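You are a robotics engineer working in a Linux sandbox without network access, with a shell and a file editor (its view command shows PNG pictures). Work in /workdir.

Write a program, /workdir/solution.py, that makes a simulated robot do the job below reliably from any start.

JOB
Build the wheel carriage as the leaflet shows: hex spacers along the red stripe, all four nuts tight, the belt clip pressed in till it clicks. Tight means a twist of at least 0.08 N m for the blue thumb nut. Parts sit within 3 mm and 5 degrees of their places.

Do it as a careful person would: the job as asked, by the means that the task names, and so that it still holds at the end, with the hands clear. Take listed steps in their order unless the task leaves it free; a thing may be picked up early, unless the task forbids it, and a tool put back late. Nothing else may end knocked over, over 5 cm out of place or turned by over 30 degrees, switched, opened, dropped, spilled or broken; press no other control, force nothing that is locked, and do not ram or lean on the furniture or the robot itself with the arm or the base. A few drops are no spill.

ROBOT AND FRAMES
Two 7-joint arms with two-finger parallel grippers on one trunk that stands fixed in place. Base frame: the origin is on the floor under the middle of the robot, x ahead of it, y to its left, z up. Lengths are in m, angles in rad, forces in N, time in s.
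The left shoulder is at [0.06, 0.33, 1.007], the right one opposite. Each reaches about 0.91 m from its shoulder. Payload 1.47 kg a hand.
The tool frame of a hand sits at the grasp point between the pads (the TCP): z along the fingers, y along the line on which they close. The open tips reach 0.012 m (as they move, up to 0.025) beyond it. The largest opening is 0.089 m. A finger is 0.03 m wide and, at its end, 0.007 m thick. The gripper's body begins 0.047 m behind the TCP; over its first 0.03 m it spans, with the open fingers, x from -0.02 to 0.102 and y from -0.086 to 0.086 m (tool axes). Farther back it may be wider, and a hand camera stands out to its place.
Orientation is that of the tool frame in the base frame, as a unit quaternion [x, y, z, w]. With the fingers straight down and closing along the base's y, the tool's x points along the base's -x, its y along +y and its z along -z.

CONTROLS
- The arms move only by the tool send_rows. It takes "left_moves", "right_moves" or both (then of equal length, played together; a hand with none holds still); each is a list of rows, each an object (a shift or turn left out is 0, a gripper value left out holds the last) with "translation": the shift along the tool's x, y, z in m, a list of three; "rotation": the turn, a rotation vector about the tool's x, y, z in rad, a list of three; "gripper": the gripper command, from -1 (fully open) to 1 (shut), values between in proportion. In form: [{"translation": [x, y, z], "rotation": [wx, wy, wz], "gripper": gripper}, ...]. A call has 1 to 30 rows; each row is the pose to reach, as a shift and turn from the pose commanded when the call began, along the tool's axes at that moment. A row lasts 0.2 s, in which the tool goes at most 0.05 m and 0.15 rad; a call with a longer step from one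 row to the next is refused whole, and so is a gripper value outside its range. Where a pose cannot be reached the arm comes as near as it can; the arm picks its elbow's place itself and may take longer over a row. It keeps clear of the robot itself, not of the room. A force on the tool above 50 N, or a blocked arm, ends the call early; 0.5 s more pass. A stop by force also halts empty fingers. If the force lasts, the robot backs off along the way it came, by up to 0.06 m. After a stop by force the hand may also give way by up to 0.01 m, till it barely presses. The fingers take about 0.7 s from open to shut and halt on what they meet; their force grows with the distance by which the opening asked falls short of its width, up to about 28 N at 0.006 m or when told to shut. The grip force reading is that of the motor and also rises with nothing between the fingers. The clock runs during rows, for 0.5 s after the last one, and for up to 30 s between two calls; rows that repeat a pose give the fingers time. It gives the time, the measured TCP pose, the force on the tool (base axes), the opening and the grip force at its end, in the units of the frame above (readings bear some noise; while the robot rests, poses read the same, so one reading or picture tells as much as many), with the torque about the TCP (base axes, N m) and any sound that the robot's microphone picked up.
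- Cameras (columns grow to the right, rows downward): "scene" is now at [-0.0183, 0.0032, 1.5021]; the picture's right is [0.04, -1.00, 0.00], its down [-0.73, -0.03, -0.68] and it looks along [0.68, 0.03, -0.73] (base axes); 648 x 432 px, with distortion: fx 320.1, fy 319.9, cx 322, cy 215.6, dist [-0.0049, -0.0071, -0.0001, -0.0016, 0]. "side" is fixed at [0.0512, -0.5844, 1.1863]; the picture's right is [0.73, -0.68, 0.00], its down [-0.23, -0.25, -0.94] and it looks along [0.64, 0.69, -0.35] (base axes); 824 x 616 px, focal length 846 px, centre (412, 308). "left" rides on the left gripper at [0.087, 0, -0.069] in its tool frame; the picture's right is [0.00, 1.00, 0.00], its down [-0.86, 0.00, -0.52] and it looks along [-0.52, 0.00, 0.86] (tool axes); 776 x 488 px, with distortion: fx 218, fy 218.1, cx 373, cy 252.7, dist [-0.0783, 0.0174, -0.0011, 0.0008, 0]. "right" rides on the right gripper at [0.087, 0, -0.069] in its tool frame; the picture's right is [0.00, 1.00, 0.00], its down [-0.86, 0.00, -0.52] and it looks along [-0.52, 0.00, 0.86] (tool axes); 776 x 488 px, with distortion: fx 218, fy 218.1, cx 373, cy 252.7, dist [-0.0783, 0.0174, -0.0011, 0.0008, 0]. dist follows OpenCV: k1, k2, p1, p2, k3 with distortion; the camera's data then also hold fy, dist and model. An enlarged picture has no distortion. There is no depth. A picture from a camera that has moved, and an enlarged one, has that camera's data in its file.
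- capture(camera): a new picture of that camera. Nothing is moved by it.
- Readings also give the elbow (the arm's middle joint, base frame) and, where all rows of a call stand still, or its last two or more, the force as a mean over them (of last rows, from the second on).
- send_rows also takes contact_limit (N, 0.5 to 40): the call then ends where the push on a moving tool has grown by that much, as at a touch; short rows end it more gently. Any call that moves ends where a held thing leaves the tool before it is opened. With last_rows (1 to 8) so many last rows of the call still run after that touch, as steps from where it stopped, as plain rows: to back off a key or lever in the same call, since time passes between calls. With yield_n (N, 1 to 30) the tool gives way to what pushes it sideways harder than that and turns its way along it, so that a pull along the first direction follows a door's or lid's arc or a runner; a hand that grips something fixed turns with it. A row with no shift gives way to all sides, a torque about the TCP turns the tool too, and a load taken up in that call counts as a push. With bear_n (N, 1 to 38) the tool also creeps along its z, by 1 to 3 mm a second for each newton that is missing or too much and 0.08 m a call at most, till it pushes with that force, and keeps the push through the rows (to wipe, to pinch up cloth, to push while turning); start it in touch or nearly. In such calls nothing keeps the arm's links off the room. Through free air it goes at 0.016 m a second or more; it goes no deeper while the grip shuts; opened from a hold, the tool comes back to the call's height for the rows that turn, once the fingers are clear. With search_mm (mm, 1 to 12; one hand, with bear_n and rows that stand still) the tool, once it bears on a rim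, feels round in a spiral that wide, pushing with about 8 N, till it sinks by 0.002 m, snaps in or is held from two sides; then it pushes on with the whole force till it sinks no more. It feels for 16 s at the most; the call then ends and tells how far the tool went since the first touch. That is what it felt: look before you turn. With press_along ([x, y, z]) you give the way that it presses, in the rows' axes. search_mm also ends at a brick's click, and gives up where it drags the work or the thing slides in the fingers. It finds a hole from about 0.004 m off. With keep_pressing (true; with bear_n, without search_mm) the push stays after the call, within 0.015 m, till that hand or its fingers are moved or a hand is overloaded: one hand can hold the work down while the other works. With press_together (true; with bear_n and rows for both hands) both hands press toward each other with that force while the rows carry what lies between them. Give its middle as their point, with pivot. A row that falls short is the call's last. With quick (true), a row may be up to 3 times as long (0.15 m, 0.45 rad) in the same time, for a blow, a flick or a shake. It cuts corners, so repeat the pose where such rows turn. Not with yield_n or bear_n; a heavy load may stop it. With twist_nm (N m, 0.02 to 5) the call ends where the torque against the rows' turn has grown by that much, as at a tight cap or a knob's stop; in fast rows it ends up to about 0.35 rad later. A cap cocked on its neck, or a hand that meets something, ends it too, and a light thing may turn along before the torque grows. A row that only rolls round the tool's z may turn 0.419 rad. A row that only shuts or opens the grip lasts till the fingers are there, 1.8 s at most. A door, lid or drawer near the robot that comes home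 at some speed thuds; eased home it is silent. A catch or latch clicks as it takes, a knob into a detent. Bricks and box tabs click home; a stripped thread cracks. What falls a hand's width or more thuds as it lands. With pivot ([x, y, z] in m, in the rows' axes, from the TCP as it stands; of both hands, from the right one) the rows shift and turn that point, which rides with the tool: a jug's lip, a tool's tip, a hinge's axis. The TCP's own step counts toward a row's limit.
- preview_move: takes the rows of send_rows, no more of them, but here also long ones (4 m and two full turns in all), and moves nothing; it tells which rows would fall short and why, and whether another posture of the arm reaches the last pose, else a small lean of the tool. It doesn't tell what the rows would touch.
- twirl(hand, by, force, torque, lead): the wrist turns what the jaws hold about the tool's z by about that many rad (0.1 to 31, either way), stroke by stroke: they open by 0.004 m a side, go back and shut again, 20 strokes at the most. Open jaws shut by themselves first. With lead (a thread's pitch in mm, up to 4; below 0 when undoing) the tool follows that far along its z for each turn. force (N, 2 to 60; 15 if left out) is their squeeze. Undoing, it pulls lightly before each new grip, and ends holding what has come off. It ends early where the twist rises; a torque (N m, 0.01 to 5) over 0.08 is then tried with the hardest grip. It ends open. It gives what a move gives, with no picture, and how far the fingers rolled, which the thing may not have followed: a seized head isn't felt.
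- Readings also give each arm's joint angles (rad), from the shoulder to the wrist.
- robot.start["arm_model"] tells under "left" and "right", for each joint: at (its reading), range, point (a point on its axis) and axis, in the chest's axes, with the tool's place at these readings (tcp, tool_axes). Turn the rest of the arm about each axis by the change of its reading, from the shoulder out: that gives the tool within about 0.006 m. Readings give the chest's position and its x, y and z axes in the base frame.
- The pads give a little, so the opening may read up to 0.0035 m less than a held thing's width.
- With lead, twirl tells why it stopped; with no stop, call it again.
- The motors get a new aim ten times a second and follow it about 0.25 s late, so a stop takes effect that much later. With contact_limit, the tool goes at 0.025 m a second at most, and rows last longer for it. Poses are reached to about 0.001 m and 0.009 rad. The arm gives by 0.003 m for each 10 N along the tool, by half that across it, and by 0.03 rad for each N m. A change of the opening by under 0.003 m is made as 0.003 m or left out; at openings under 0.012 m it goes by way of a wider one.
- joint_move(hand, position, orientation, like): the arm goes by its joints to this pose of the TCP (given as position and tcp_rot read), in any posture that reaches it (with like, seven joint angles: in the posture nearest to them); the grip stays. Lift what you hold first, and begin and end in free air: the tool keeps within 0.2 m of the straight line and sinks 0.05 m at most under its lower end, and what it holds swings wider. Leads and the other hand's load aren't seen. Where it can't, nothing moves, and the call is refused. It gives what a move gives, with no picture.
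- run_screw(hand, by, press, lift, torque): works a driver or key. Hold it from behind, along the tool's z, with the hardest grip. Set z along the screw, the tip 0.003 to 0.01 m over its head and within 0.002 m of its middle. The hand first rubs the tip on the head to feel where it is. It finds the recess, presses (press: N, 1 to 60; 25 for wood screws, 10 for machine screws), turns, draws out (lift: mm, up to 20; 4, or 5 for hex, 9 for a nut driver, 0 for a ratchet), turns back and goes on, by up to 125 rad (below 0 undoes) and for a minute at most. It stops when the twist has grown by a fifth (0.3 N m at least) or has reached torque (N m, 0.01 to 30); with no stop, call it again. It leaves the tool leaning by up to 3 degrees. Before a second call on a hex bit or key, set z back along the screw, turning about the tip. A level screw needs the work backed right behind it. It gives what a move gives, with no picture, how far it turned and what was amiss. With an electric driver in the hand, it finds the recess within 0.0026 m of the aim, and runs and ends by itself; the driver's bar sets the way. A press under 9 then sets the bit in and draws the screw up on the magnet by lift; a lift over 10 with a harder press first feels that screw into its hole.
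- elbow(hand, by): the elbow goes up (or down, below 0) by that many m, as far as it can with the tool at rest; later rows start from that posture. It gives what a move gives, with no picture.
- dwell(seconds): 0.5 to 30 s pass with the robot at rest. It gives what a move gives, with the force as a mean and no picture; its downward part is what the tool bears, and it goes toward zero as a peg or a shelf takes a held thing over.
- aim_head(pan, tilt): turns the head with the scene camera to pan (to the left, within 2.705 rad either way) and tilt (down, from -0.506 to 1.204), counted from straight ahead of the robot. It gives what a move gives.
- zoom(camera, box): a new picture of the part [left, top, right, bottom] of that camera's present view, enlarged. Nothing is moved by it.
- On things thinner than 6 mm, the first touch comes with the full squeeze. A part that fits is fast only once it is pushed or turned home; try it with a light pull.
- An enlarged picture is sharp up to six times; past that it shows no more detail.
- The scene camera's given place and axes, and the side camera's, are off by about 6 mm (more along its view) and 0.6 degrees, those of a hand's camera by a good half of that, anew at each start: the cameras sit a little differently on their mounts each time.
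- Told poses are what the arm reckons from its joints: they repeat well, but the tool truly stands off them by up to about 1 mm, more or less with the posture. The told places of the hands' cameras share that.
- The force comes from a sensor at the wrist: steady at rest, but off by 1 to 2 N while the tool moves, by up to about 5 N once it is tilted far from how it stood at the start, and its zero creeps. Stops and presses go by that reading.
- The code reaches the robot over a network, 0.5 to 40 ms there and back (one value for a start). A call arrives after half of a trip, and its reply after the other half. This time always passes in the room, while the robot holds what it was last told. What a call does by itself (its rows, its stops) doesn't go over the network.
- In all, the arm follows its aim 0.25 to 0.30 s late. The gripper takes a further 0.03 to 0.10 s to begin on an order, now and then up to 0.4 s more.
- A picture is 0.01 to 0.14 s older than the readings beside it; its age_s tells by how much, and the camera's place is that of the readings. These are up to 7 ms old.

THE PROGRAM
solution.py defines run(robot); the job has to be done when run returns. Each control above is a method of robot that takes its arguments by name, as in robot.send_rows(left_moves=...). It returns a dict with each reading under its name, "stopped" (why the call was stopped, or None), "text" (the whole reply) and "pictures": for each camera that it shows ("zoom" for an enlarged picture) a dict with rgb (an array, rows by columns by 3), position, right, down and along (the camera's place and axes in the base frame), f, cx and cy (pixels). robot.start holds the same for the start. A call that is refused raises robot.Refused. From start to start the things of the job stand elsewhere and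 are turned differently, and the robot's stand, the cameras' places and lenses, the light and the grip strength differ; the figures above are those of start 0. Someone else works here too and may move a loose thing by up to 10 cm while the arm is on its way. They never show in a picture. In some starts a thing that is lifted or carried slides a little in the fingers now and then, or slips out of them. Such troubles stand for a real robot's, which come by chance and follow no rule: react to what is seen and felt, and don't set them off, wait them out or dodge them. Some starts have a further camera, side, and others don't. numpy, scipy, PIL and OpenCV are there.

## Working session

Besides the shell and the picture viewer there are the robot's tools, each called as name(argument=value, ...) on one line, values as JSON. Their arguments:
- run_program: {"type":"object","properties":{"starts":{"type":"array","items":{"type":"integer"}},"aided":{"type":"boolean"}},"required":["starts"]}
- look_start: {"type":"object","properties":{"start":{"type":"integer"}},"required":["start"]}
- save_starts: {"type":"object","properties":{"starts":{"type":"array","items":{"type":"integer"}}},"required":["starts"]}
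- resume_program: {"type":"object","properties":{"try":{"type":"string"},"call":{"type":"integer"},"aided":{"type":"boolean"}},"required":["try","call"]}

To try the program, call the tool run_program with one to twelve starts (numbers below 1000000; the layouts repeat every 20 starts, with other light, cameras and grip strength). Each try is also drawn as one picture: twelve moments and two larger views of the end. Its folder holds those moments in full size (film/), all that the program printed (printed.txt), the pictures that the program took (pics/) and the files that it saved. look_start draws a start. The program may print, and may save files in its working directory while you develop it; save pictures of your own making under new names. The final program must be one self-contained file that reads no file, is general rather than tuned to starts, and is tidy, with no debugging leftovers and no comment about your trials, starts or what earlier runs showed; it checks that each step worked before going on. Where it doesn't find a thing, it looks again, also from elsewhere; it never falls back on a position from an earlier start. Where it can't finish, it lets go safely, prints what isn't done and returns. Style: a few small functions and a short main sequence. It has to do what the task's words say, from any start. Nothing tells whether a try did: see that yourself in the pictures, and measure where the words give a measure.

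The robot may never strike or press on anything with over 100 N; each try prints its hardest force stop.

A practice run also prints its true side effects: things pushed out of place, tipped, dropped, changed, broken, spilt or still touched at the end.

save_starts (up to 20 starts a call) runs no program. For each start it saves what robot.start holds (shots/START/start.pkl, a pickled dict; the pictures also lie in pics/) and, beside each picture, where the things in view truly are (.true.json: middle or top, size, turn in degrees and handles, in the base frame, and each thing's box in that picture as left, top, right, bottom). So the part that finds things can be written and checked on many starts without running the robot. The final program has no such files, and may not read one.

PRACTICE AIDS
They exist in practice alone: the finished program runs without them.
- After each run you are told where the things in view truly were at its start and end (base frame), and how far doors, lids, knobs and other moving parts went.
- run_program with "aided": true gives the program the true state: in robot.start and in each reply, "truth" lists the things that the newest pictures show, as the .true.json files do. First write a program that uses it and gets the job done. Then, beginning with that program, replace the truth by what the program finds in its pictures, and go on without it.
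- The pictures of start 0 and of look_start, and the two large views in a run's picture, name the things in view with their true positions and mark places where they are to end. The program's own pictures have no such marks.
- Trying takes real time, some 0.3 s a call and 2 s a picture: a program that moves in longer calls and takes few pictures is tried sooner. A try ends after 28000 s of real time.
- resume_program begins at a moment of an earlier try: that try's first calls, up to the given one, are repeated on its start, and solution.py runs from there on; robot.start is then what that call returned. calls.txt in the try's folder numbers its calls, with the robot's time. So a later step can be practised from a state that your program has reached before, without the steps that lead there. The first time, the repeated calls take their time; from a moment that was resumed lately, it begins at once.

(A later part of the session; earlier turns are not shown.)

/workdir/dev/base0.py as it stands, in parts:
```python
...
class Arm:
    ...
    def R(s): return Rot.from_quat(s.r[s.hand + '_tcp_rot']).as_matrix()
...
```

run_program(starts=[0,5,10], aided=true)

```text
start 0: the program ran to its end; ended at 103 s after 110 calls; force stops 0; side effects: none; picture: runs/005_start0/film.png
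truly, at the start (base frame, m): carriage base plate middle [0.735, -0.012, 0.774], turned -90.0 degrees; round spacer middle [0.62, 0.082, 0.752], turned -90.0 degrees; round spacer middle [0.619, 0.174, 0.752], turned -90.0 degrees; black guide wheel middle [0.625, -0.103, 0.753], turned -90.0 degrees; round spacer middle [0.619, 0.128, 0.752], turned -90.0 degrees; round spacer middle [0.619, 0.22, 0.752], turned -90.0 degrees; black guide wheel middle [0.625, -0.158, 0.753], turned -90.0 degrees; brass hex spacer middle [0.675, 0.082, 0.752], turned -90.0 degrees; brass hex spacer middle [0.674, 0.174, 0.752], turned -90.0 degrees; black guide wheel middle [0.625, -0.213, 0.753], turned -90.0 degrees; brass hex spacer middle [0.674, 0.128, 0.752], turned -90.0 degrees; brass hex spacer middle [0.674, 0.22, 0.752], turned -90.0 degrees; black guide wheel middle [0.625, -0.268, 0.753], turned -90.0 degrees; carriage top plate middle [0.789, 0.163, 0.762], turned -90.0 degrees; blue thumb nut middle [0.69, -0.108, 0.754], turned -90.0 degrees; blue thumb nut middle [0.69, -0.16, 0.754], turned -90.0 degrees
truly, at the end (base frame, m): carriage base plate middle [0.735, -0.012, 0.774], turned -90.0 degrees; round spacer middle [0.619, 0.082, 0.752], turned -89.0 degrees; round spacer middle [0.619, 0.174, 0.752], turned -90.0 degrees; black guide wheel middle [0.625, -0.103, 0.753], turned -90.0 degrees; round spacer middle [0.619, 0.128, 0.752], turned -90.0 degrees; round spacer middle [0.619, 0.22, 0.752], turned -90.0 degrees; black guide wheel middle [0.625, -0.158, 0.753], turned -90.0 degrees; brass hex spacer middle [0.675, 0.082, 0.752], turned -90.0 degrees; brass hex spacer middle [0.674, 0.174, 0.752], turned -90.0 degrees; black guide wheel middle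 [0.625, -0.213, 0.753], turned -90.0 degrees; brass hex spacer middle [0.674, 0.128, 0.752], turned -90.0 degrees; brass hex spacer middle [0.674, 0.22, 0.752], turned -90.0 degrees; black guide wheel middle [0.625, -0.268, 0.753], turned -90.0 degrees; carriage top plate middle [0.789, 0.163, 0.762], turned -90.0 degrees; blue thumb nut middle [0.69, -0.108, 0.754], turned -90.0 degrees; blue thumb nut middle [0.69, -0.16, 0.754], turned -90.0 degrees
 the tool got [] t 86.5 real 2.4
rows 1 {} p [ 0.625  -0.1585  0.7753] [0.0, 1.0, -0.004, -0.001] F [-0.2, -0.2, -0.1] w 0.0368 0.1 None [] t 87.4 real 1.2
rows 2 {} p [ 0.6242 -0.1579  0.8277] [0.0, 1.0, 0.001, 0.002] F [0.2, 0.0, -0.4] w 0.0368 0.1 None [] t 88.4 real 0.6
rows 5 {} p [ 0.6902 -0.1605  0.828 ] [0.0, 1.0, 0.0, -0.001] F [-0.2, 0.0, 0.1] w 0.0288 0.0 None [] t 89.9 real 0.9
zoom right 373.6708263598315 256.82401272535947 6 5.94 times; it has an f, cx and cy of its own {'f': 1294.4, 'cx': 384.1, 'cy': 218.2} real 0.4
rows 4 {} p [ 0.6902 -0.1597  0.7982] [0.0, 1.0, 0.0, -0.001] F [-0.2, 0.0, -0.3] w 0.0288 0.1 None [] t 91.3 real 0.8
zoom right 372.5264347685339 281.9931728807493 6 5.90 times; it has an f, cx and cy of its own {'f': 1286.5, 'cx': 391.0, 'cy': 67.6} real 0.4
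rows 7 {} p [ 0.6901 -0.1597  0.7751] [0.0, 1.0, 0.0, 0.0] F [-0.3, 0.0, 0.0] w 0.0288 0.2 None [] t 93.2 real 1.2
zoom right 372.45687714302795 308.9188655522693 6 5.83 times; it has an f, cx and cy of its own {'f': 1270.0, 'cx': 392.0, 'cy': -91.2} real 0.6
rows 1 {} p [ 0.6901 -0.1597  0.7751] [0.0, 1.0, 0.0, 0.0] F [-0.2, -0.2, 0.0] w 0.016 27.8 None [] t 94.4 real 1.2
zoom right 372.45687714302795 308.9188655522693 6 5.83 times; it has an f, cx and cy of its own {'f': 1270.0, 'cx': 392.0, 'cy': -91.2} real 0.5
rows 4 {} p [ 0.6897 -0.1597  0.8355] [0.0, 1.0, 0.001, 0.0] F [-0.4, 0.0, -0.4] w 0.016 27.6 None [] t 95.7 real 1.6
zoom right 372.4023905451175 308.90725628994164 6 5.82 times; it has an f, cx and cy of its own {'f': 1268.4, 'cx': 392.2, 'cy': -90.4} real 0.5
zoom side 596.8041618991869 395.88825119055855 6 6.00 times; it has an f, cx and cy of its own {'f': 5074.9, 'cx': -696.3, 'cy': -219.1} real 0.4
rows 2 {} p [ 0.6907 -0.1601  0.7834] [0.0, 1.0, 0.001, 0.001] F [-0.1, 0.5, 0.1] w 0.016 27.4 None [] t 96.7 real 1.0
rows 8 {'contact_limit': 2} p [ 0.6905 -0.1604  0.7751] [0.0, 1.0, 0.0, -0.001] F [-0.7, 0.1, 0.6] w 0.016 27.8 stopped in row 6 (right hand): the force on the tool changed by as much as was asked; the commanded pose now lies on the row's line, as far along as the tool got [] t 98.4 real 2.6
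rows 1 {} p [ 0.6905 -0.1604  0.775 ] [0.0, 1.0, 0.0, -0.001] F [-0.4, 0.0, -0.3] w 0.028 0.1 None [] t 99.4 real 1.3
rows 2 {} p [ 0.6883 -0.1604  0.8274] [0.0, 1.0, 0.0, -0.001] F [-0.4, -0.5, -0.7] w 0.028 0.0 None [] t 100.3 real 0.6
rows 9 {} p [ 0.4996 -0.2488  0.9501] [0.0, 1.0, 0.002, 0.003] F [-0.2, 0.2, 0.0] w 0.0888 0.0 None [] t 102.8 real 1.6

start 5: the program ran to its end; ended at 106 s after 110 calls; force stops 0; side effects: none; picture: runs/005_start5/film.png
truly, at the start (base frame, m): carriage base plate middle [0.733, -0.015, 0.774], turned -91.0 degrees; round spacer middle [0.619, 0.081, 0.752], turned -91.0 degrees; round spacer middle [0.62, 0.173, 0.752], turned -91.0 degrees; black guide wheel middle [0.622, -0.104, 0.753], turned -91.0 degrees; round spacer middle [0.619, 0.127, 0.752], turned -91.0 degrees; round spacer middle [0.62, 0.219, 0.752], turned -91.0 degrees; black guide wheel middle [0.621, -0.159, 0.753], turned -91.0 degrees; brass hex spacer middle [0.674, 0.081, 0.752], turned -91.0 degrees; brass hex spacer middle [0.675, 0.173, 0.752], turned -91.0 degrees; black guide wheel middle [0.62, -0.214, 0.753], turned -91.0 degrees; brass hex spacer middle [0.674, 0.127, 0.752], turned -91.0 degrees; brass hex spacer middle [0.675, 0.219, 0.752], turned -91.0 degrees; black guide wheel middle [0.62, -0.269, 0.753], turned -91.0 degrees; carriage top plate middle [0.79, 0.159, 0.762], turned -91.0 degrees; blue thumb nut middle [0.687, -0.109, 0.754], turned -91.0 degrees; blue thumb nut middle [0.686, -0.161, 0.754], turned -91.0 degrees
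truly, at the end (base frame, m): carriage base plate middle [0.733, -0.015, 0.774], turned -91.0 degrees; round spacer middle [0.619, 0.081, 0.752], turned -91.0 degrees; round spacer middle [0.62, 0.173, 0.752], turned -91.0 degrees; black guide wheel middle [0.622, -0.104, 0.753], turned -91.0 degrees; round spacer middle [0.619, 0.127, 0.752], turned -91.0 degrees; round spacer middle [0.62, 0.219, 0.752], turned -91.0 degrees; black guide wheel middle [0.622, -0.16, 0.753], turned -91.0 degrees; brass hex spacer middle [0.674, 0.081, 0.752], turned -91.0 degrees; brass hex spacer middle [0.675, 0.173, 0.752], turned -91.0 degrees; black guide wheel middle [0.62, -0.214, 0.753], turned -91.0 degrees; brass hex spacer middle [0.674, 0.126, 0.752], turned -91.0 degrees; brass hex spacer middle [0.675, 0.219, 0.752], turned -91.0 degrees; black guide wheel middle [0.62, -0.269, 0.753], turned -91.0 degrees; carriage top plate middle [0.79, 0.159, 0.762], turned -91.0 degrees; blue thumb nut middle [0.687, -0.109, 0.754], turned -91.0 degrees; blue thumb nut middle [0.686, -0.163, 0.754], turned -91.0 degrees
 0.6209 -0.1593  0.7753] [0.009, 1.0, -0.001, 0.002] F [-0.3, -0.2, 0.2] w 0.0361 0.1 None [] t 90.0 real 1.8
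rows 2 {} p [ 0.6196 -0.1586  0.828 ] [0.009, 1.0, -0.002, 0.001] F [-0.3, -0.1, 0.5] w 0.0361 0.1 None [] t 91.0 real 0.7
rows 5 {} p [ 0.6859 -0.1623  0.8273] [0.009, 1.0, -0.001, -0.003] F [-0.2, -0.2, 0.2] w 0.0279 0.0 None [] t 92.6 real 0.9
zoom right 373.3199251884207 257.31297121974865 6 5.92 times; it has an f, cx and cy of its own {'f': 1291.5, 'cx': 386.0, 'cy': 215.7} real 0.6
rows 3 {} p [ 0.6856 -0.1618  0.7985] [0.01, 1.0, 0.004, 0.003] F [-0.2, -0.3, 0.1] w 0.0279 0.1 None [] t 93.8 real 0.7
zoom right 371.8822931569756 281.3598400410437 6 5.90 times; it has an f, cx and cy of its own {'f': 1286.5, 'cx': 395.5, 'cy': 71.3} real 0.4
rows 7 {} p [ 0.6854 -0.1621  0.7748] [0.008, 1.0, -0.001, -0.003] F [-0.2, -0.3, 0.4] w 0.0279 0.1 None [] t 95.8 real 1.2
zoom right 372.89833801613275 309.6081880382741 6 5.82 times; it has an f, cx and cy of its own {'f': 1268.4, 'cx': 389.2, 'cy': -94.2} real 0.5
rows 1 {} p [ 0.6854 -0.1621  0.7749] [0.008, 1.0, -0.001, -0.003] F [-0.3, -0.5, 0.5] w 0.0161 28.0 None [] t 96.8 real 1.2
zoom right 372.8987396953045 309.47327694502957 6 5.83 times; it has an f, cx and cy of its own {'f': 1270.0, 'cx': 389.2, 'cy': -93.7} real 0.5
rows 5 {} p [ 0.6856 -0.1629  0.8353] [0.009, 1.0, -0.001, 0.002] F [-0.3, -0.2, 0.1] w 0.0161 27.7 None [] t 98.4 real 1.9
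zoom right 374.3693795771603 308.4541038591729 6 5.83 times; it has an f, cx and cy of its own {'f': 1271.7, 'cx': 380.1, 'cy': -88.2} real 0.6
zoom side 597.551932289717 396.4438326553176 6 6.00 times; it has an f, cx and cy of its own {'f': 5075.7, 'cx': -700.9, 'cy': -222.5} real 0.4
rows 2 {} p [ 0.6856 -0.1616  0.7827] [0.008, 1.0, 0.0, -0.001] F [-0.2, -0.2, 0.7] w 0.0161 27.4 None [] t 99.4 real 1.0
rows 8 {'contact_limit': 2} p [ 0.6853 -0.1619  0.7749] [0.009, 1.0, 0.0, -0.001] F [-0.1, -0.1, 0.4] w 0.0161 27.7 stopped in row 7 (right hand): the force on the tool changed by as much as was asked; the commanded pose now lies on the row's line, as far along as the tool got [] t 101.3 real 2.9
rows 1 {} p [ 0.6853 -0.1619  0.7748] [0.009, 1.0, 0.0, -0.001] F [0.1, 0.1, 0.3] w 0.0279 0.1 None [] t 102.3 real 1.1
rows 2 {} p [ 0.6853 -0.1619  0.8289] [0.009, 1.0, 0.0, -0.001] F [-0.2, -0.2, 0.3] w 0.0279 0.1 None [] t 103.4 real 0.7
rows 8 {} p [ 0.4995 -0.2514  0.9488] [0.0, 1.0, 0.002, 0.002] F [-0.2, -0.6, 0.3] w 0.0889 0.1 None [] t 105.7 real 1.4

start 10: the program ran to its end; ended at 102 s after 110 calls; force stops 0; side effects: none; picture: runs/005_start10/film.png
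truly, at the start (base frame, m): carriage base plate middle [0.731, 0.007, 0.774], turned -95.0 degrees; round spacer middle [0.624, 0.111, 0.752], turned -95.0 degrees; round spacer middle [0.631, 0.203, 0.752], turned -95.0 degrees; black guide wheel middle [0.614, -0.074, 0.753], turned -95.0 degrees; round spacer middle [0.628, 0.157, 0.752], turned -95.0 degrees; round spacer middle [0.635, 0.249, 0.752], turned -95.0 degrees; black guide wheel middle [0.61, -0.129, 0.753], turned -95.0 degrees; brass hex spacer middle [0.679, 0.107, 0.752], turned -95.0 degrees; brass hex spacer middle [0.686, 0.198, 0.752], turned -95.0 degrees; black guide wheel middle [0.606, -0.183, 0.753], turned -95.0 degrees; brass hex spacer middle [0.682, 0.153, 0.752], turned -95.0 degrees; brass hex spacer middle [0.69, 0.244, 0.752], turned -95.0 degrees; black guide wheel middle [0.601, -0.238, 0.753], turned -95.0 degrees; carriage top plate middle [0.8, 0.177, 0.762], turned -95.0 degrees; blue thumb nut middle [0.679, -0.084, 0.754], turned -95.0 degrees; blue thumb nut middle [0.675, -0.136, 0.754], turned -95.0 degrees
truly, at the end (base frame, m): carriage base plate middle [0.731, 0.007, 0.774], turned -95.0 degrees; round spacer middle [0.624, 0.11, 0.752], turned -95.0 degrees; round spacer middle [0.631, 0.203, 0.752], turned -95.0 degrees; black guide wheel middle [0.614, -0.074, 0.753], turned -95.0 degrees; round spacer middle [0.628, 0.157, 0.752], turned -95.0 degrees; round spacer middle [0.635, 0.249, 0.752], turned -95.0 degrees; black guide wheel middle [0.609, -0.128, 0.753], turned -95.0 degrees; brass hex spacer middle [0.679, 0.107, 0.752], turned -95.0 degrees; brass hex spacer middle [0.686, 0.198, 0.752], turned -95.0 degrees; black guide wheel middle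 [0.606, -0.183, 0.753], turned -95.0 degrees; brass hex spacer middle [0.682, 0.152, 0.752], turned -95.0 degrees; brass hex spacer middle [0.69, 0.244, 0.752], turned -95.0 degrees; black guide wheel middle [0.601, -0.238, 0.753], turned -95.0 degrees; carriage top plate middle [0.8, 0.177, 0.762], turned -95.0 degrees; blue thumb nut middle [0.679, -0.084, 0.754], turned -95.0 degrees; blue thumb nut middle [0.674, -0.137, 0.754], turned -94.0 degrees
 {} p [ 0.6083 -0.1287  0.7752] [0.041, 0.999, 0.001, 0.001] F [0.7, 0.0, 0.5] w 0.036 0.0 None [] t 87.5 real 0.9
rows 2 {} p [ 0.6091 -0.129   0.8282] [0.045, 0.999, -0.004, -0.001] F [0.8, -0.3, -0.2] w 0.036 0.1 None [] t 88.5 real 0.6
rows 5 {} p [ 0.6731 -0.1358  0.8279] [0.044, 0.999, 0.001, -0.001] F [0.5, 0.5, 0.0] w 0.028 0.2 None [] t 90.0 real 0.9
zoom right 371.8921719713172 257.3963475327679 6 5.92 times; it has an f, cx and cy of its own {'f': 1291.5, 'cx': 395.2, 'cy': 215.1} real 0.6
rows 3 {} p [ 0.6732 -0.137   0.7973] [0.044, 0.999, 0.001, -0.001] F [0.2, 0.3, 0.1] w 0.028 0.0 None [] t 91.1 real 0.7
zoom right 373.6714076959802 283.1873332933312 6 5.89 times; it has an f, cx and cy of its own {'f': 1284.8, 'cx': 384.5, 'cy': 60.5} real 0.4
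rows 7 {} p [ 0.6733 -0.1364  0.7757] [0.044, 0.999, 0.001, -0.001] F [0.5, 0.1, 0.2] w 0.028 0.1 None [] t 93.1 real 1.1
zoom right 372.7412393694231 308.2634079248033 6 5.83 times; it has an f, cx and cy of its own {'f': 1270.0, 'cx': 390.1, 'cy': -86.8} real 0.4
rows 1 {} p [ 0.6733 -0.1364  0.7757] [0.044, 0.999, 0.001, -0.001] F [0.3, 0.2, 0.2] w 0.016 28.3 None [] t 94.0 real 1.2
zoom right 372.7412393694231 308.2634079248033 6 5.83 times; it has an f, cx and cy of its own {'f': 1270.0, 'cx': 390.1, 'cy': -86.8} real 0.5
rows 4 {} p [ 0.6732 -0.1361  0.835 ] [0.045, 0.999, -0.002, 0.003] F [0.4, -0.1, 0.0] w 0.016 27.9 None [] t 95.4 real 1.6
zoom right 372.3630511615756 309.205542280456 6 5.82 times; it has an f, cx and cy of its own {'f': 1268.4, 'cx': 392.2, 'cy': -92.4} real 0.6
zoom side 510.13576051602234 265.7623692446829 6 6.00 times; it has an f, cx and cy of its own {'f': 5070.0, 'cx': -176.7, 'cy': 561.4} real 0.4
rows 2 {} p [ 0.6737 -0.1364  0.7834] [0.039, 0.999, 0.002, 0.0] F [0.4, -0.4, -0.1] w 0.016 27.8 None [] t 96.3 real 1.1
rows 8 {'contact_limit': 2} p [ 0.6734 -0.137   0.7755] [0.045, 0.999, 0.002, -0.001] F [0.7, 0.1, 0.2] w 0.016 27.9 stopped in row 6 (right hand): the force on the tool changed by as much as was asked; the commanded pose now lies on the row's line, as far along as the tool got [] t 98.1 real 3.1
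rows 1 {} p [ 0.6734 -0.137   0.7755] [0.045, 0.999, 0.002, -0.002] F [0.8, 0.3, -0.1] w 0.028 0.1 None [] t 99.0 real 1.1
rows 2 {} p [ 0.6726 -0.1357  0.8283] [0.044, 0.999, -0.003, 0.0] F [0.4, -0.2, 0.0] w 0.028 0.2 None [] t 100.0 real 0.9
rows 9 {} p [ 0.5006 -0.251   0.949 ] [0.0, 1.0, 0.001, 0.002] F [0.7, 0.5, 0.1] w 0.0888 0.0 None [] t 102.4 real 1.8
```

```bash
cd /workdir; cat > dev/lm.py <<'E'
import sys,pickle,cv2,numpy as np
def grid(ims,cols):
    h=max(i.shape[0] for i in ims); w=max(i.shape[1] for i in ims)
    rows=(len(ims)+cols-1)//cols
    out=np.zeros((rows*h,cols*w,3),np.uint8)
    for k,i in enumerate(ims):
        r,c=divmod(k,cols); out[r*h:r*h+i.shape[0],c*w:c*w+i.shape[1]]=i
    return out
def put(ims,cols,name='dev/m.png'): cv2.imwrite(name,grid(ims,cols)[...,::-1])
def load(run): return pickle.load(open(f'runs/{run}/log.pkl','rb'))
E
python3 - <<'E'
import sys; sys.path.insert(0,'dev')
from lm import *
ims=[]
for s in (0,5,10):
    L=load(f'005_start{s}')
    for n in ('round','hex','wheel','nut'):
        e=[l for l in L if l['tag']==n]+[l for l in L if l['tag']==n+'_held']
        ims+= [x['pic']['rgb'][94:394,238:538] for x in (e[0],e[3])]
put(ims,8)
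ims=[]
for s in (0,5):
    L=load(f'005_start{s}')
    ims+=[l['pic']['rgb'][:,88:688] for l in L if l['tag'] in('plate','base','clip')]
put(ims,4,'dev/m2.png')
E
```

```text
(no output)
```

View /workdir/dev/m.png

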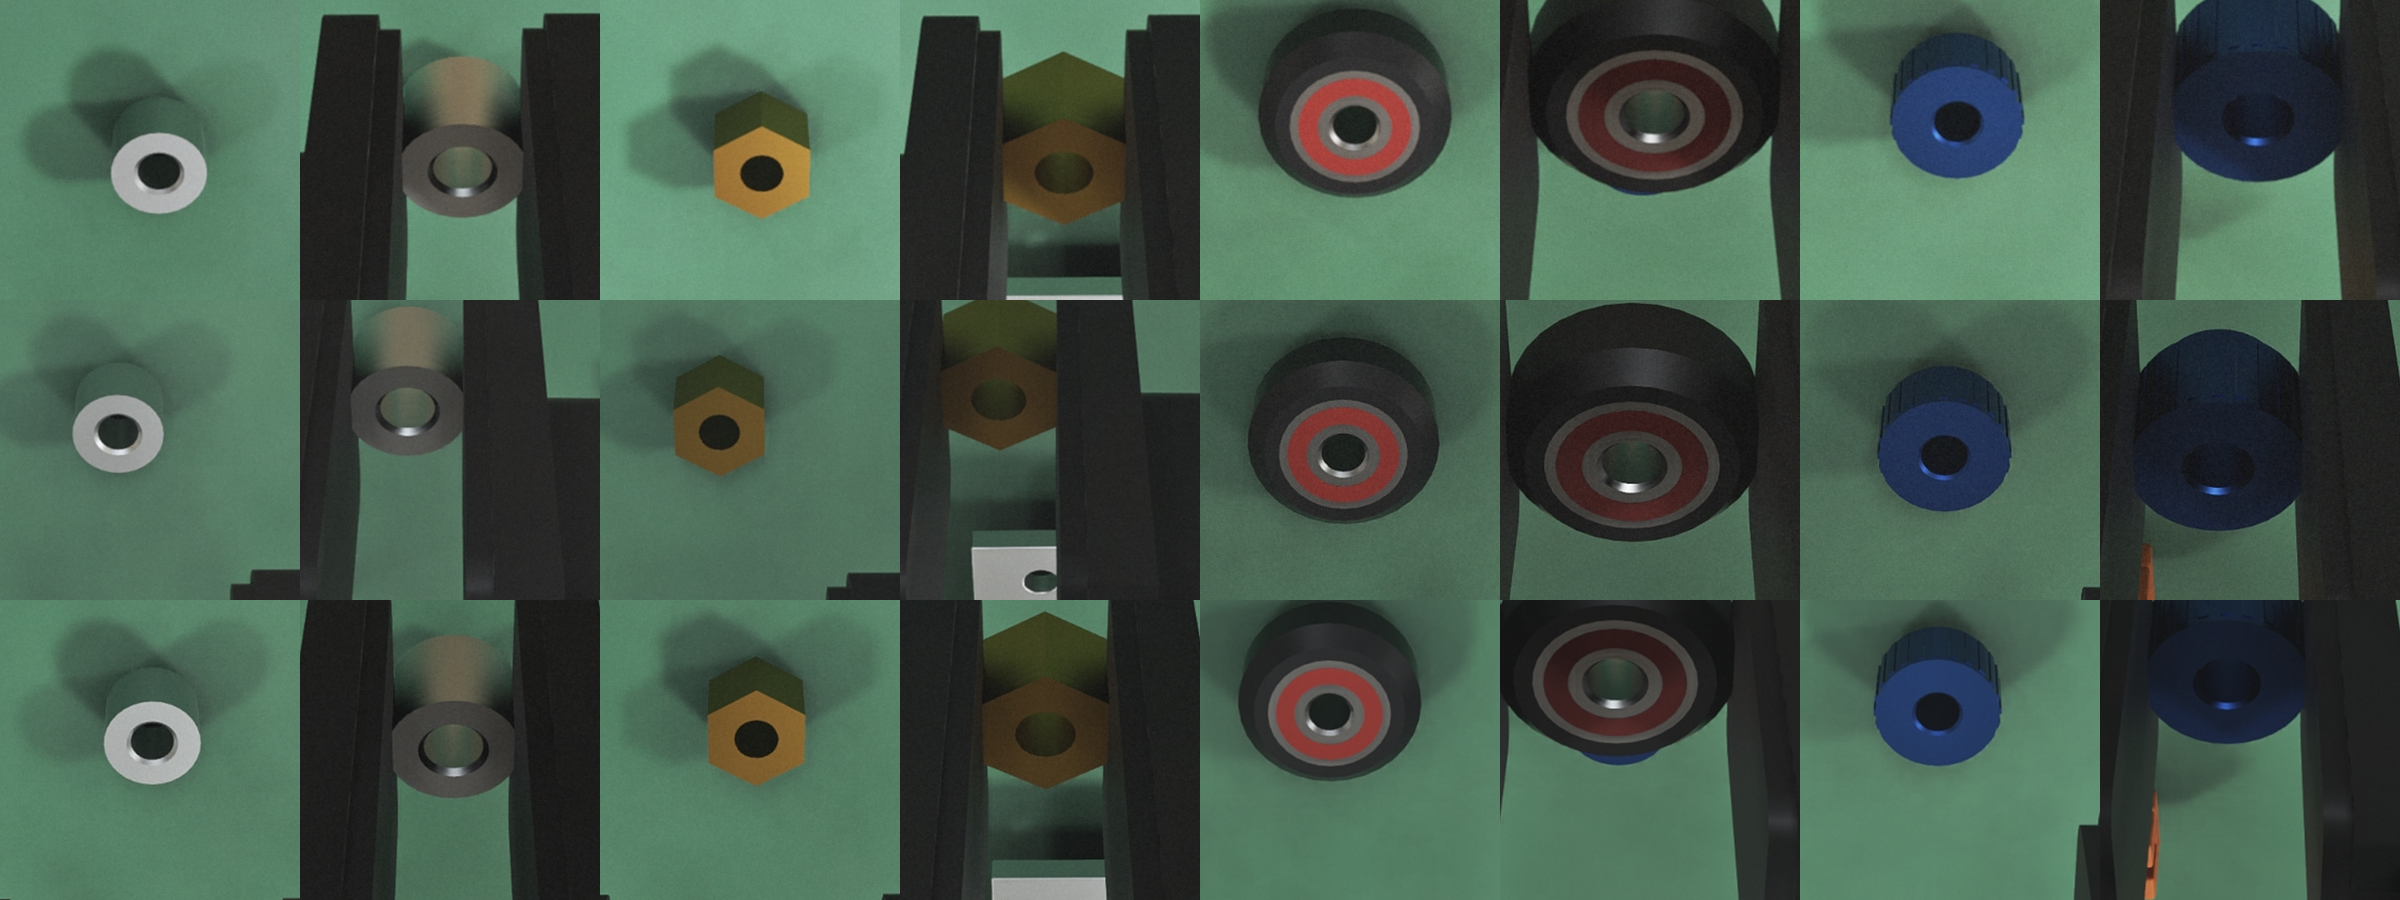

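View /workdir/dev/m2.png

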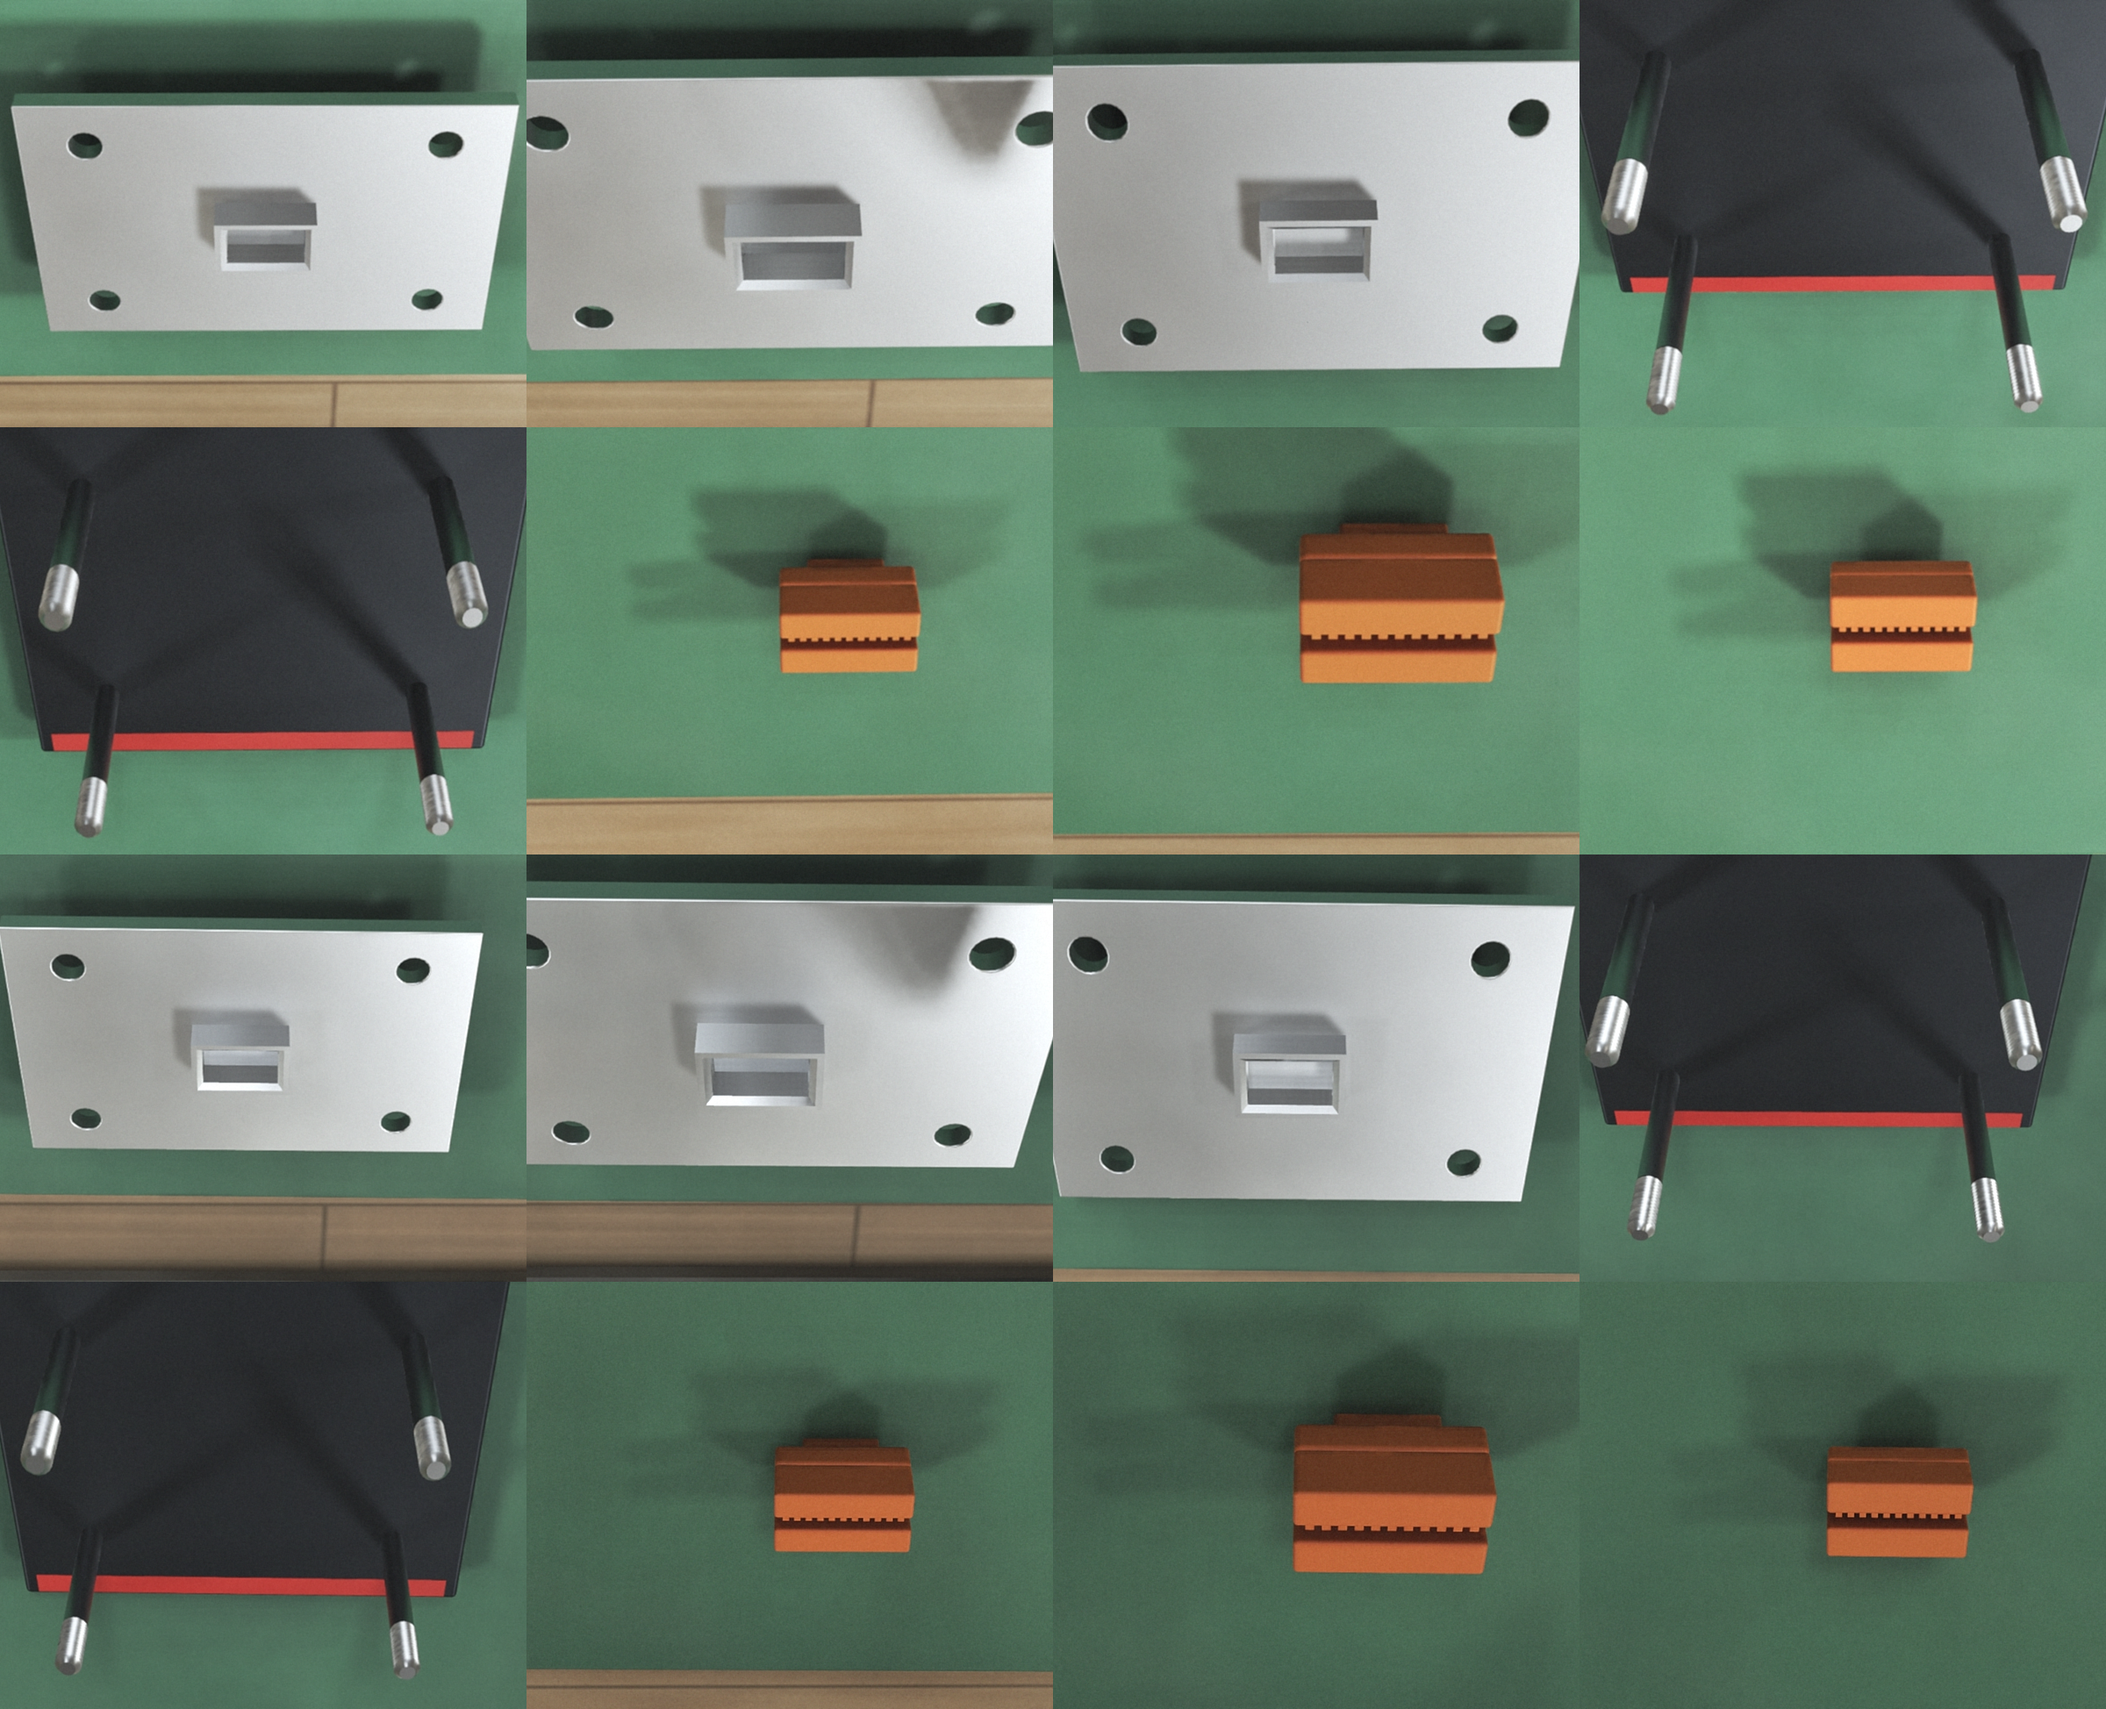

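```bash
cd /workdir; cat > dev/geo0.py <<'E'
import sys; sys.path.insert(0,'dev')
from lm import *
import numpy as np, cv2
from scipy.optimize import least_squares
from scipy.spatial.transform import Rotation as Rot
np.set_printoptions(precision=3,suppress=True,linewidth=200)
class View:
    def __init__(s,pic,mount=np.zeros(7)):
        s.pic=pic; ax=np.column_stack([pic['right'],pic['down'],pic['along']])
        ax=Rot.from_matrix(ax).as_matrix()
        s.R=ax@Rot.from_rotvec(mount[:3]).as_matrix(); s.C=pic['position']+ax@mount[3:6]; s.f=pic['f']*(1+mount[6]); s.c=np.array([pic['cx'],pic['cy']])
    def project(s,P):
        q=(P-s.C)@s.R; return s.f*q[...,:2]/q[...,2:]+s.c
    def onplane(s,uv,z):
        d=np.concatenate([(uv-s.c)/s.f,np.ones(uv.shape[:-1]+(1,))],-1)@s.R.T
        return s.C+d*((z-s.C[2])/d[...,2:])
    def plan(s,c,half,res,yaw=0):
        a=np.arange(-half[0],half[0]+res/2,res); b=np.arange(-half[1],half[1]+res/2,res)
        X,Y=np.meshgrid(a,b,indexing='ij'); P=c+np.stack([X,Y,0*X],-1)@Rot.from_euler('z',yaw).as_matrix().T
        uv=s.project(P).astype(np.float32)
        return cv2.remap(s.pic['rgb'],uv[...,0],uv[...,1],cv2.INTER_CUBIC)
def circ_fit(v,c,radii,span=0.012):
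    res=0.0002
    im=v.plan(c,(span+0.012,)*2,res).astype(np.float32); im=cv2.GaussianBlur(np.sqrt(im+10),(0,0),1.2)
    gx=cv2.Sobel(im,-1,1,0)/8; gy=cv2.Sobel(im,-1,0,1)/8
    xx,yy,xy=(gx*gx).sum(2),(gy*gy).sum(2),(gx*gy).sum(2); n=xx+yy+0.2**2
    A,B=(xx-yy)/n,2*xy/n
    k=60; Y,X=np.mgrid[-k:k+1,-k:k+1]; r=np.hypot(X,Y); th=np.arctan2(Y,X)
    w=sum(np.exp(-((r-q/res)/1.0)**2/2)/q for q in radii); w/=w.sum()
    S=cv2.matchTemplate(A,(w*np.cos(2*th)).astype(np.float32),cv2.TM_CCORR)+cv2.matchTemplate(B,(w*np.sin(2*th)).astype(np.float32),cv2.TM_CCORR)
    i,j=np.unravel_index(S.argmax(),S.shape); sc=S.max()
    ctr=np.array([i+k,j+k],float); rs=np.array(radii)/res
    t=np.linspace(0,2*np.pi,90,endpoint=False); d=np.stack([np.cos(t),np.sin(t)],1); s=np.arange(-3,3.01,0.25)
    for it in range(3):
        pts=[]
        for q in rs:
            U=(ctr+(q+s)[None,:,None]*d[:,None]).astype(np.float32)
            g=np.linalg.norm(cv2.remap(gy,U[...,1],U[...,0],cv2.INTER_LINEAR)*d[:,None,0:1]+cv2.remap(gx,U[...,1],U[...,0],cv2.INTER_LINEAR)*d[:,None,1:2],axis=2)
            g=np.maximum(g-0.6*g.max(1,keepdims=True),0)+1e-9
            pts.append(ctr+(q+(g*s).sum(1)/g.sum(1))[:,None]*d)
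        o=least_squares(lambda x:np.concatenate([np.linalg.norm(p-x[:2],axis=1)-q for p,q in zip(pts,x[2:])]),np.r_[ctr,rs],loss='cauchy',f_scale=0.3).x
        ctr,rs=o[:2],o[2:]
    return c+np.r_[ctr*res-(span+0.012),0],rs*res,sc
def truth(s):
    st=pickle.load(open(f'shots/{s}/start.pkl','rb')); import json
    T=json.load(open(f'shots/{s}/pics/000_scene.true.json'))['things']
    t=[t for t in T if t['name']=='carriage base plate'][0]
    B=np.array(t['centre']); B[2]=0.748; yaw=np.radians(t['yaw']+90); Z=Rot.from_euler('z',yaw).as_matrix()
    return (lambda x,y,z: B+Z@[x,y,z]),yaw
def calib(s,hand,L,usef=False,verbose=True):
    W,yaw=truth(s)
    if hand=='left': marks=[(W(-0.115,0.094+0.046*i,0.009),[0.006]) for i in range(4)]+[(W(-0.06,0.094+0.046*i,0.009),[0.0027]) for i in range(4)]
    else: marks=[(W(-0.11,-0.091-0.055*i,0.011),[0.0068,0.0042]) for i in range(4)]+[(W(-0.045,-0.096-0.052*i,0.012),[0.0078]) for i in range(4)]
    V=[l['pic'] for l in L if l['tag']=='cal' and l['hand']==hand]
    mount=np.zeros(7); M=np.array([m[0] for m in marks]); M0=M.copy()
    for rnd in range(2):
        obs=[]
        for j,p in enumerate(V):
            v=View(p,mount)
            for i,(c,r) in enumerate(marks):
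                u=v.project(M[i])
                if not(30<u[0]<746 and 30<u[1]<456): continue
                q,rs,sc=circ_fit(v,M[i],r,0.012 if rnd==0 else 0.002)
                if sc>0.4: obs.append((j,i,v.project(q),rs))
        def res(x):
            m=np.r_[x[:6],x[6] if usef else 0]; P=np.c_[x[8:].reshape(-1,2),M0[:,2]+x[7]]; vs=[View(p,m) for p in V]
            return np.concatenate([(vs[j].onplane(u,P[i,2])-P[i])[:2]*1000 for j,i,u,_ in obs])
        o=least_squares(res,np.r_[mount,0,M[:,:2].ravel()],loss='soft_l1',f_scale=0.2,x_scale=0.001); x=o.x
        mount=np.r_[x[:6],x[6] if usef else 0]; M=np.c_[x[8:].reshape(-1,2),M0[:,2]+x[7]]
    if verbose:
        r=o.fun.reshape(-1,2); J=np.array([q[0] for q in obs])
        print(s,hand,'rot deg',np.degrees(mount[:3]),'shift mm',mount[3:6]*1000,'f%',mount[6]*100,'dz',x[7]*1000,'n',len(obs),'med',np.median(np.abs(r)), 'dM',(M-M0).mean(0)*1000)
        print('    per view mean',[tuple(np.round(np.median(r[J==j],0),2).tolist()) for j in range(len(V))],'within',np.median(np.concatenate([np.abs(r[J==j]-np.median(r[J==j],0)) for j in range(len(V))])))
    return mount,x[7]
if __name__=='__main__':
    out={}
    for s in (0,5,10):
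        L=load(f'005_start{s}')
        for h in ('left','right'):
            calib(s,h,L,True); out[s,h]=calib(s,h,L)
    pickle.dump(out,open('dev/mounts.pkl','wb'))
E
python3 dev/geo0.py
```

```text
0 left rot deg [-0.11   0.156  0.323] shift mm [-1.255 -3.408  0.553] f% -0.04168127874690257 dz 0.022751373585992773 n 56 med 0.045498611710596826 dM [-0.918  0.162  0.023]
    per view mean [(-0.19, 0.01), (0.01, -0.01), (0.1, -0.09), (-0.08, 0.01), (0.0, 0.02), (0.01, 0.04), (0.09, 0.04)] within 0.023887523239597697
0 left rot deg [-0.105  0.154  0.324] shift mm [-1.25  -3.396  0.482] f% 0.0 dz 0.01946119675593397 n 56 med 0.048131508885773666 dM [-0.918  0.159  0.019]
    per view mean [(-0.19, 0.01), (0.01, -0.01), (0.1, -0.09), (-0.08, 0.01), (0.0, 0.02), (0.01, 0.04), (0.09, 0.04)] within 0.024813542610295503
0 right rot deg [ 0.081 -0.413  0.286] shift mm [1.023 2.701 5.146] f% -0.6082910899171597 dz -0.9192608548433772 n 53 med 0.08883548118712031 dM [ 1.212  0.126 -0.919]
    per view mean [(0.08, 0.1), (0.01, 0.08), (-0.03, 0.03), (0.05, -0.04), (-0.06, 0.03), (-0.02, -0.17), (-0.16, -0.09)] within 0.06885648004761533
0 right rot deg [ 0.148 -0.406  0.292] shift mm [1.02  2.927 4.087] f% 0.0 dz -0.9285803410492206 n 53 med 0.07505696584398508 dM [ 1.211  0.181 -0.929]
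    per view mean [(0.07, 0.05), (0.07, 0.06), (-0.05, 0.03), (0.04, 0.0), (-0.08, 0.02), (-0.08, -0.08), (-0.22, -0.08)] within 0.06478527085548857
5 left rot deg [-0.167 -0.087  0.034] shift mm [ 5.626  0.395 -7.451] f% 0.15171752956207535 dz -0.05519032091080156 n 56 med 0.07675872372964188 dM [-1.526  1.031 -0.055]
    per view mean [(-0.23, 0.19), (-0.03, 0.07), (0.16, -0.01), (-0.09, -0.02), (0.02, 0.01), (0.02, -0.16), (0.09, -0.09)] within 0.03384948854068953
5 left rot deg [-0.183 -0.086  0.035] shift mm [ 5.625  0.343 -7.173] f% 0.0 dz -0.04317722741965596 n 56 med 0.07826740110385144 dM [-1.529  1.039 -0.043]
    per view mean [(-0.23, 0.19), (-0.03, 0.07), (0.16, -0.01), (-0.1, -0.03), (0.02, 0.0), (0.03, -0.13), (0.1, -0.08)] within 0.03454182215960333
5 right rot deg [ 0.133  0.188 -0.192] shift mm [1.88  0.088 2.75 ] f% -0.03967523557363026 dz -0.11882979847667784 n 54 med 0.06892560807897352 dM [ 0.173  1.723 -0.119]
    per view mean [(-0.21, -0.01), (0.01, -0.0), (0.21, -0.17), (-0.11, -0.05), (0.04, 0.26), (0.12, -0.01), (-0.05, 0.01)] within 0.039497060542265094
5 right rot deg [ 0.134  0.189 -0.192] shift mm [1.88  0.087 2.678] f% 0.0 dz -0.12904125769495034 n 54 med 0.07557846030356585 dM [ 0.174  1.725 -0.129]
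    per view mean [(-0.21, -0.01), (0.02, 0.0), (0.21, -0.17), (-0.11, -0.05), (0.04, 0.26), (0.12, -0.01), (-0.05, 0.01)] within 0.03988954336313355
10 left rot deg [0.064 0.152 0.169] shift mm [0.026 0.261 3.594] f% -0.11035898656060696 dz -0.5233565953196901 n 55 med 0.08210075046066745 dM [-0.831  1.108 -0.523]
    per view mean [(0.14, 0.09), (0.04, 0.02), (-0.25, -0.17), (0.23, 0.16), (-0.16, -0.05), (0.02, -0.07), (-0.06, 0.02)] within 0.032540287015124514
10 left rot deg [0.076 0.151 0.169] shift mm [0.029 0.295 3.407] f% 0.0 dz -0.5320626371359753 n 55 med 0.08699910966381008 dM [-0.835  1.103 -0.532]
    per view mean [(0.15, 0.09), (0.05, 0.02), (-0.25, -0.17), (0.23, 0.16), (-0.16, -0.04), (0.0, -0.07), (-0.07, 0.02)] within 0.0297895242919316
10 right rot deg [-0.386 -0.072  0.113] shift mm [ 2.916  4.19  -3.012] f% -0.4520025304822332 dz -0.6340659713645883 n 54 med 0.05647429812088989 dM [ 0.725 -0.362 -0.634]
    per view mean [(-0.14, -0.03), (0.02, 0.07), (0.07, -0.04), (0.03, 0.05), (-0.09, -0.05), (-0.03, -0.0), (0.03, -0.0)] within 0.04007265175217864
10 right rot deg [-0.344 -0.067  0.116] shift mm [ 2.905  4.344 -3.883] f% 0.0 dz -0.6439418300167801 n 54 med 0.06689995809514016 dM [ 0.732 -0.338 -0.644]
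    per view mean [(-0.12, -0.02), (0.09, 0.1), (0.07, -0.03), (0.01, 0.08), (-0.1, -0.09), (-0.05, -0.03), (0.02, -0.01)] within 0.04133789837187929
```

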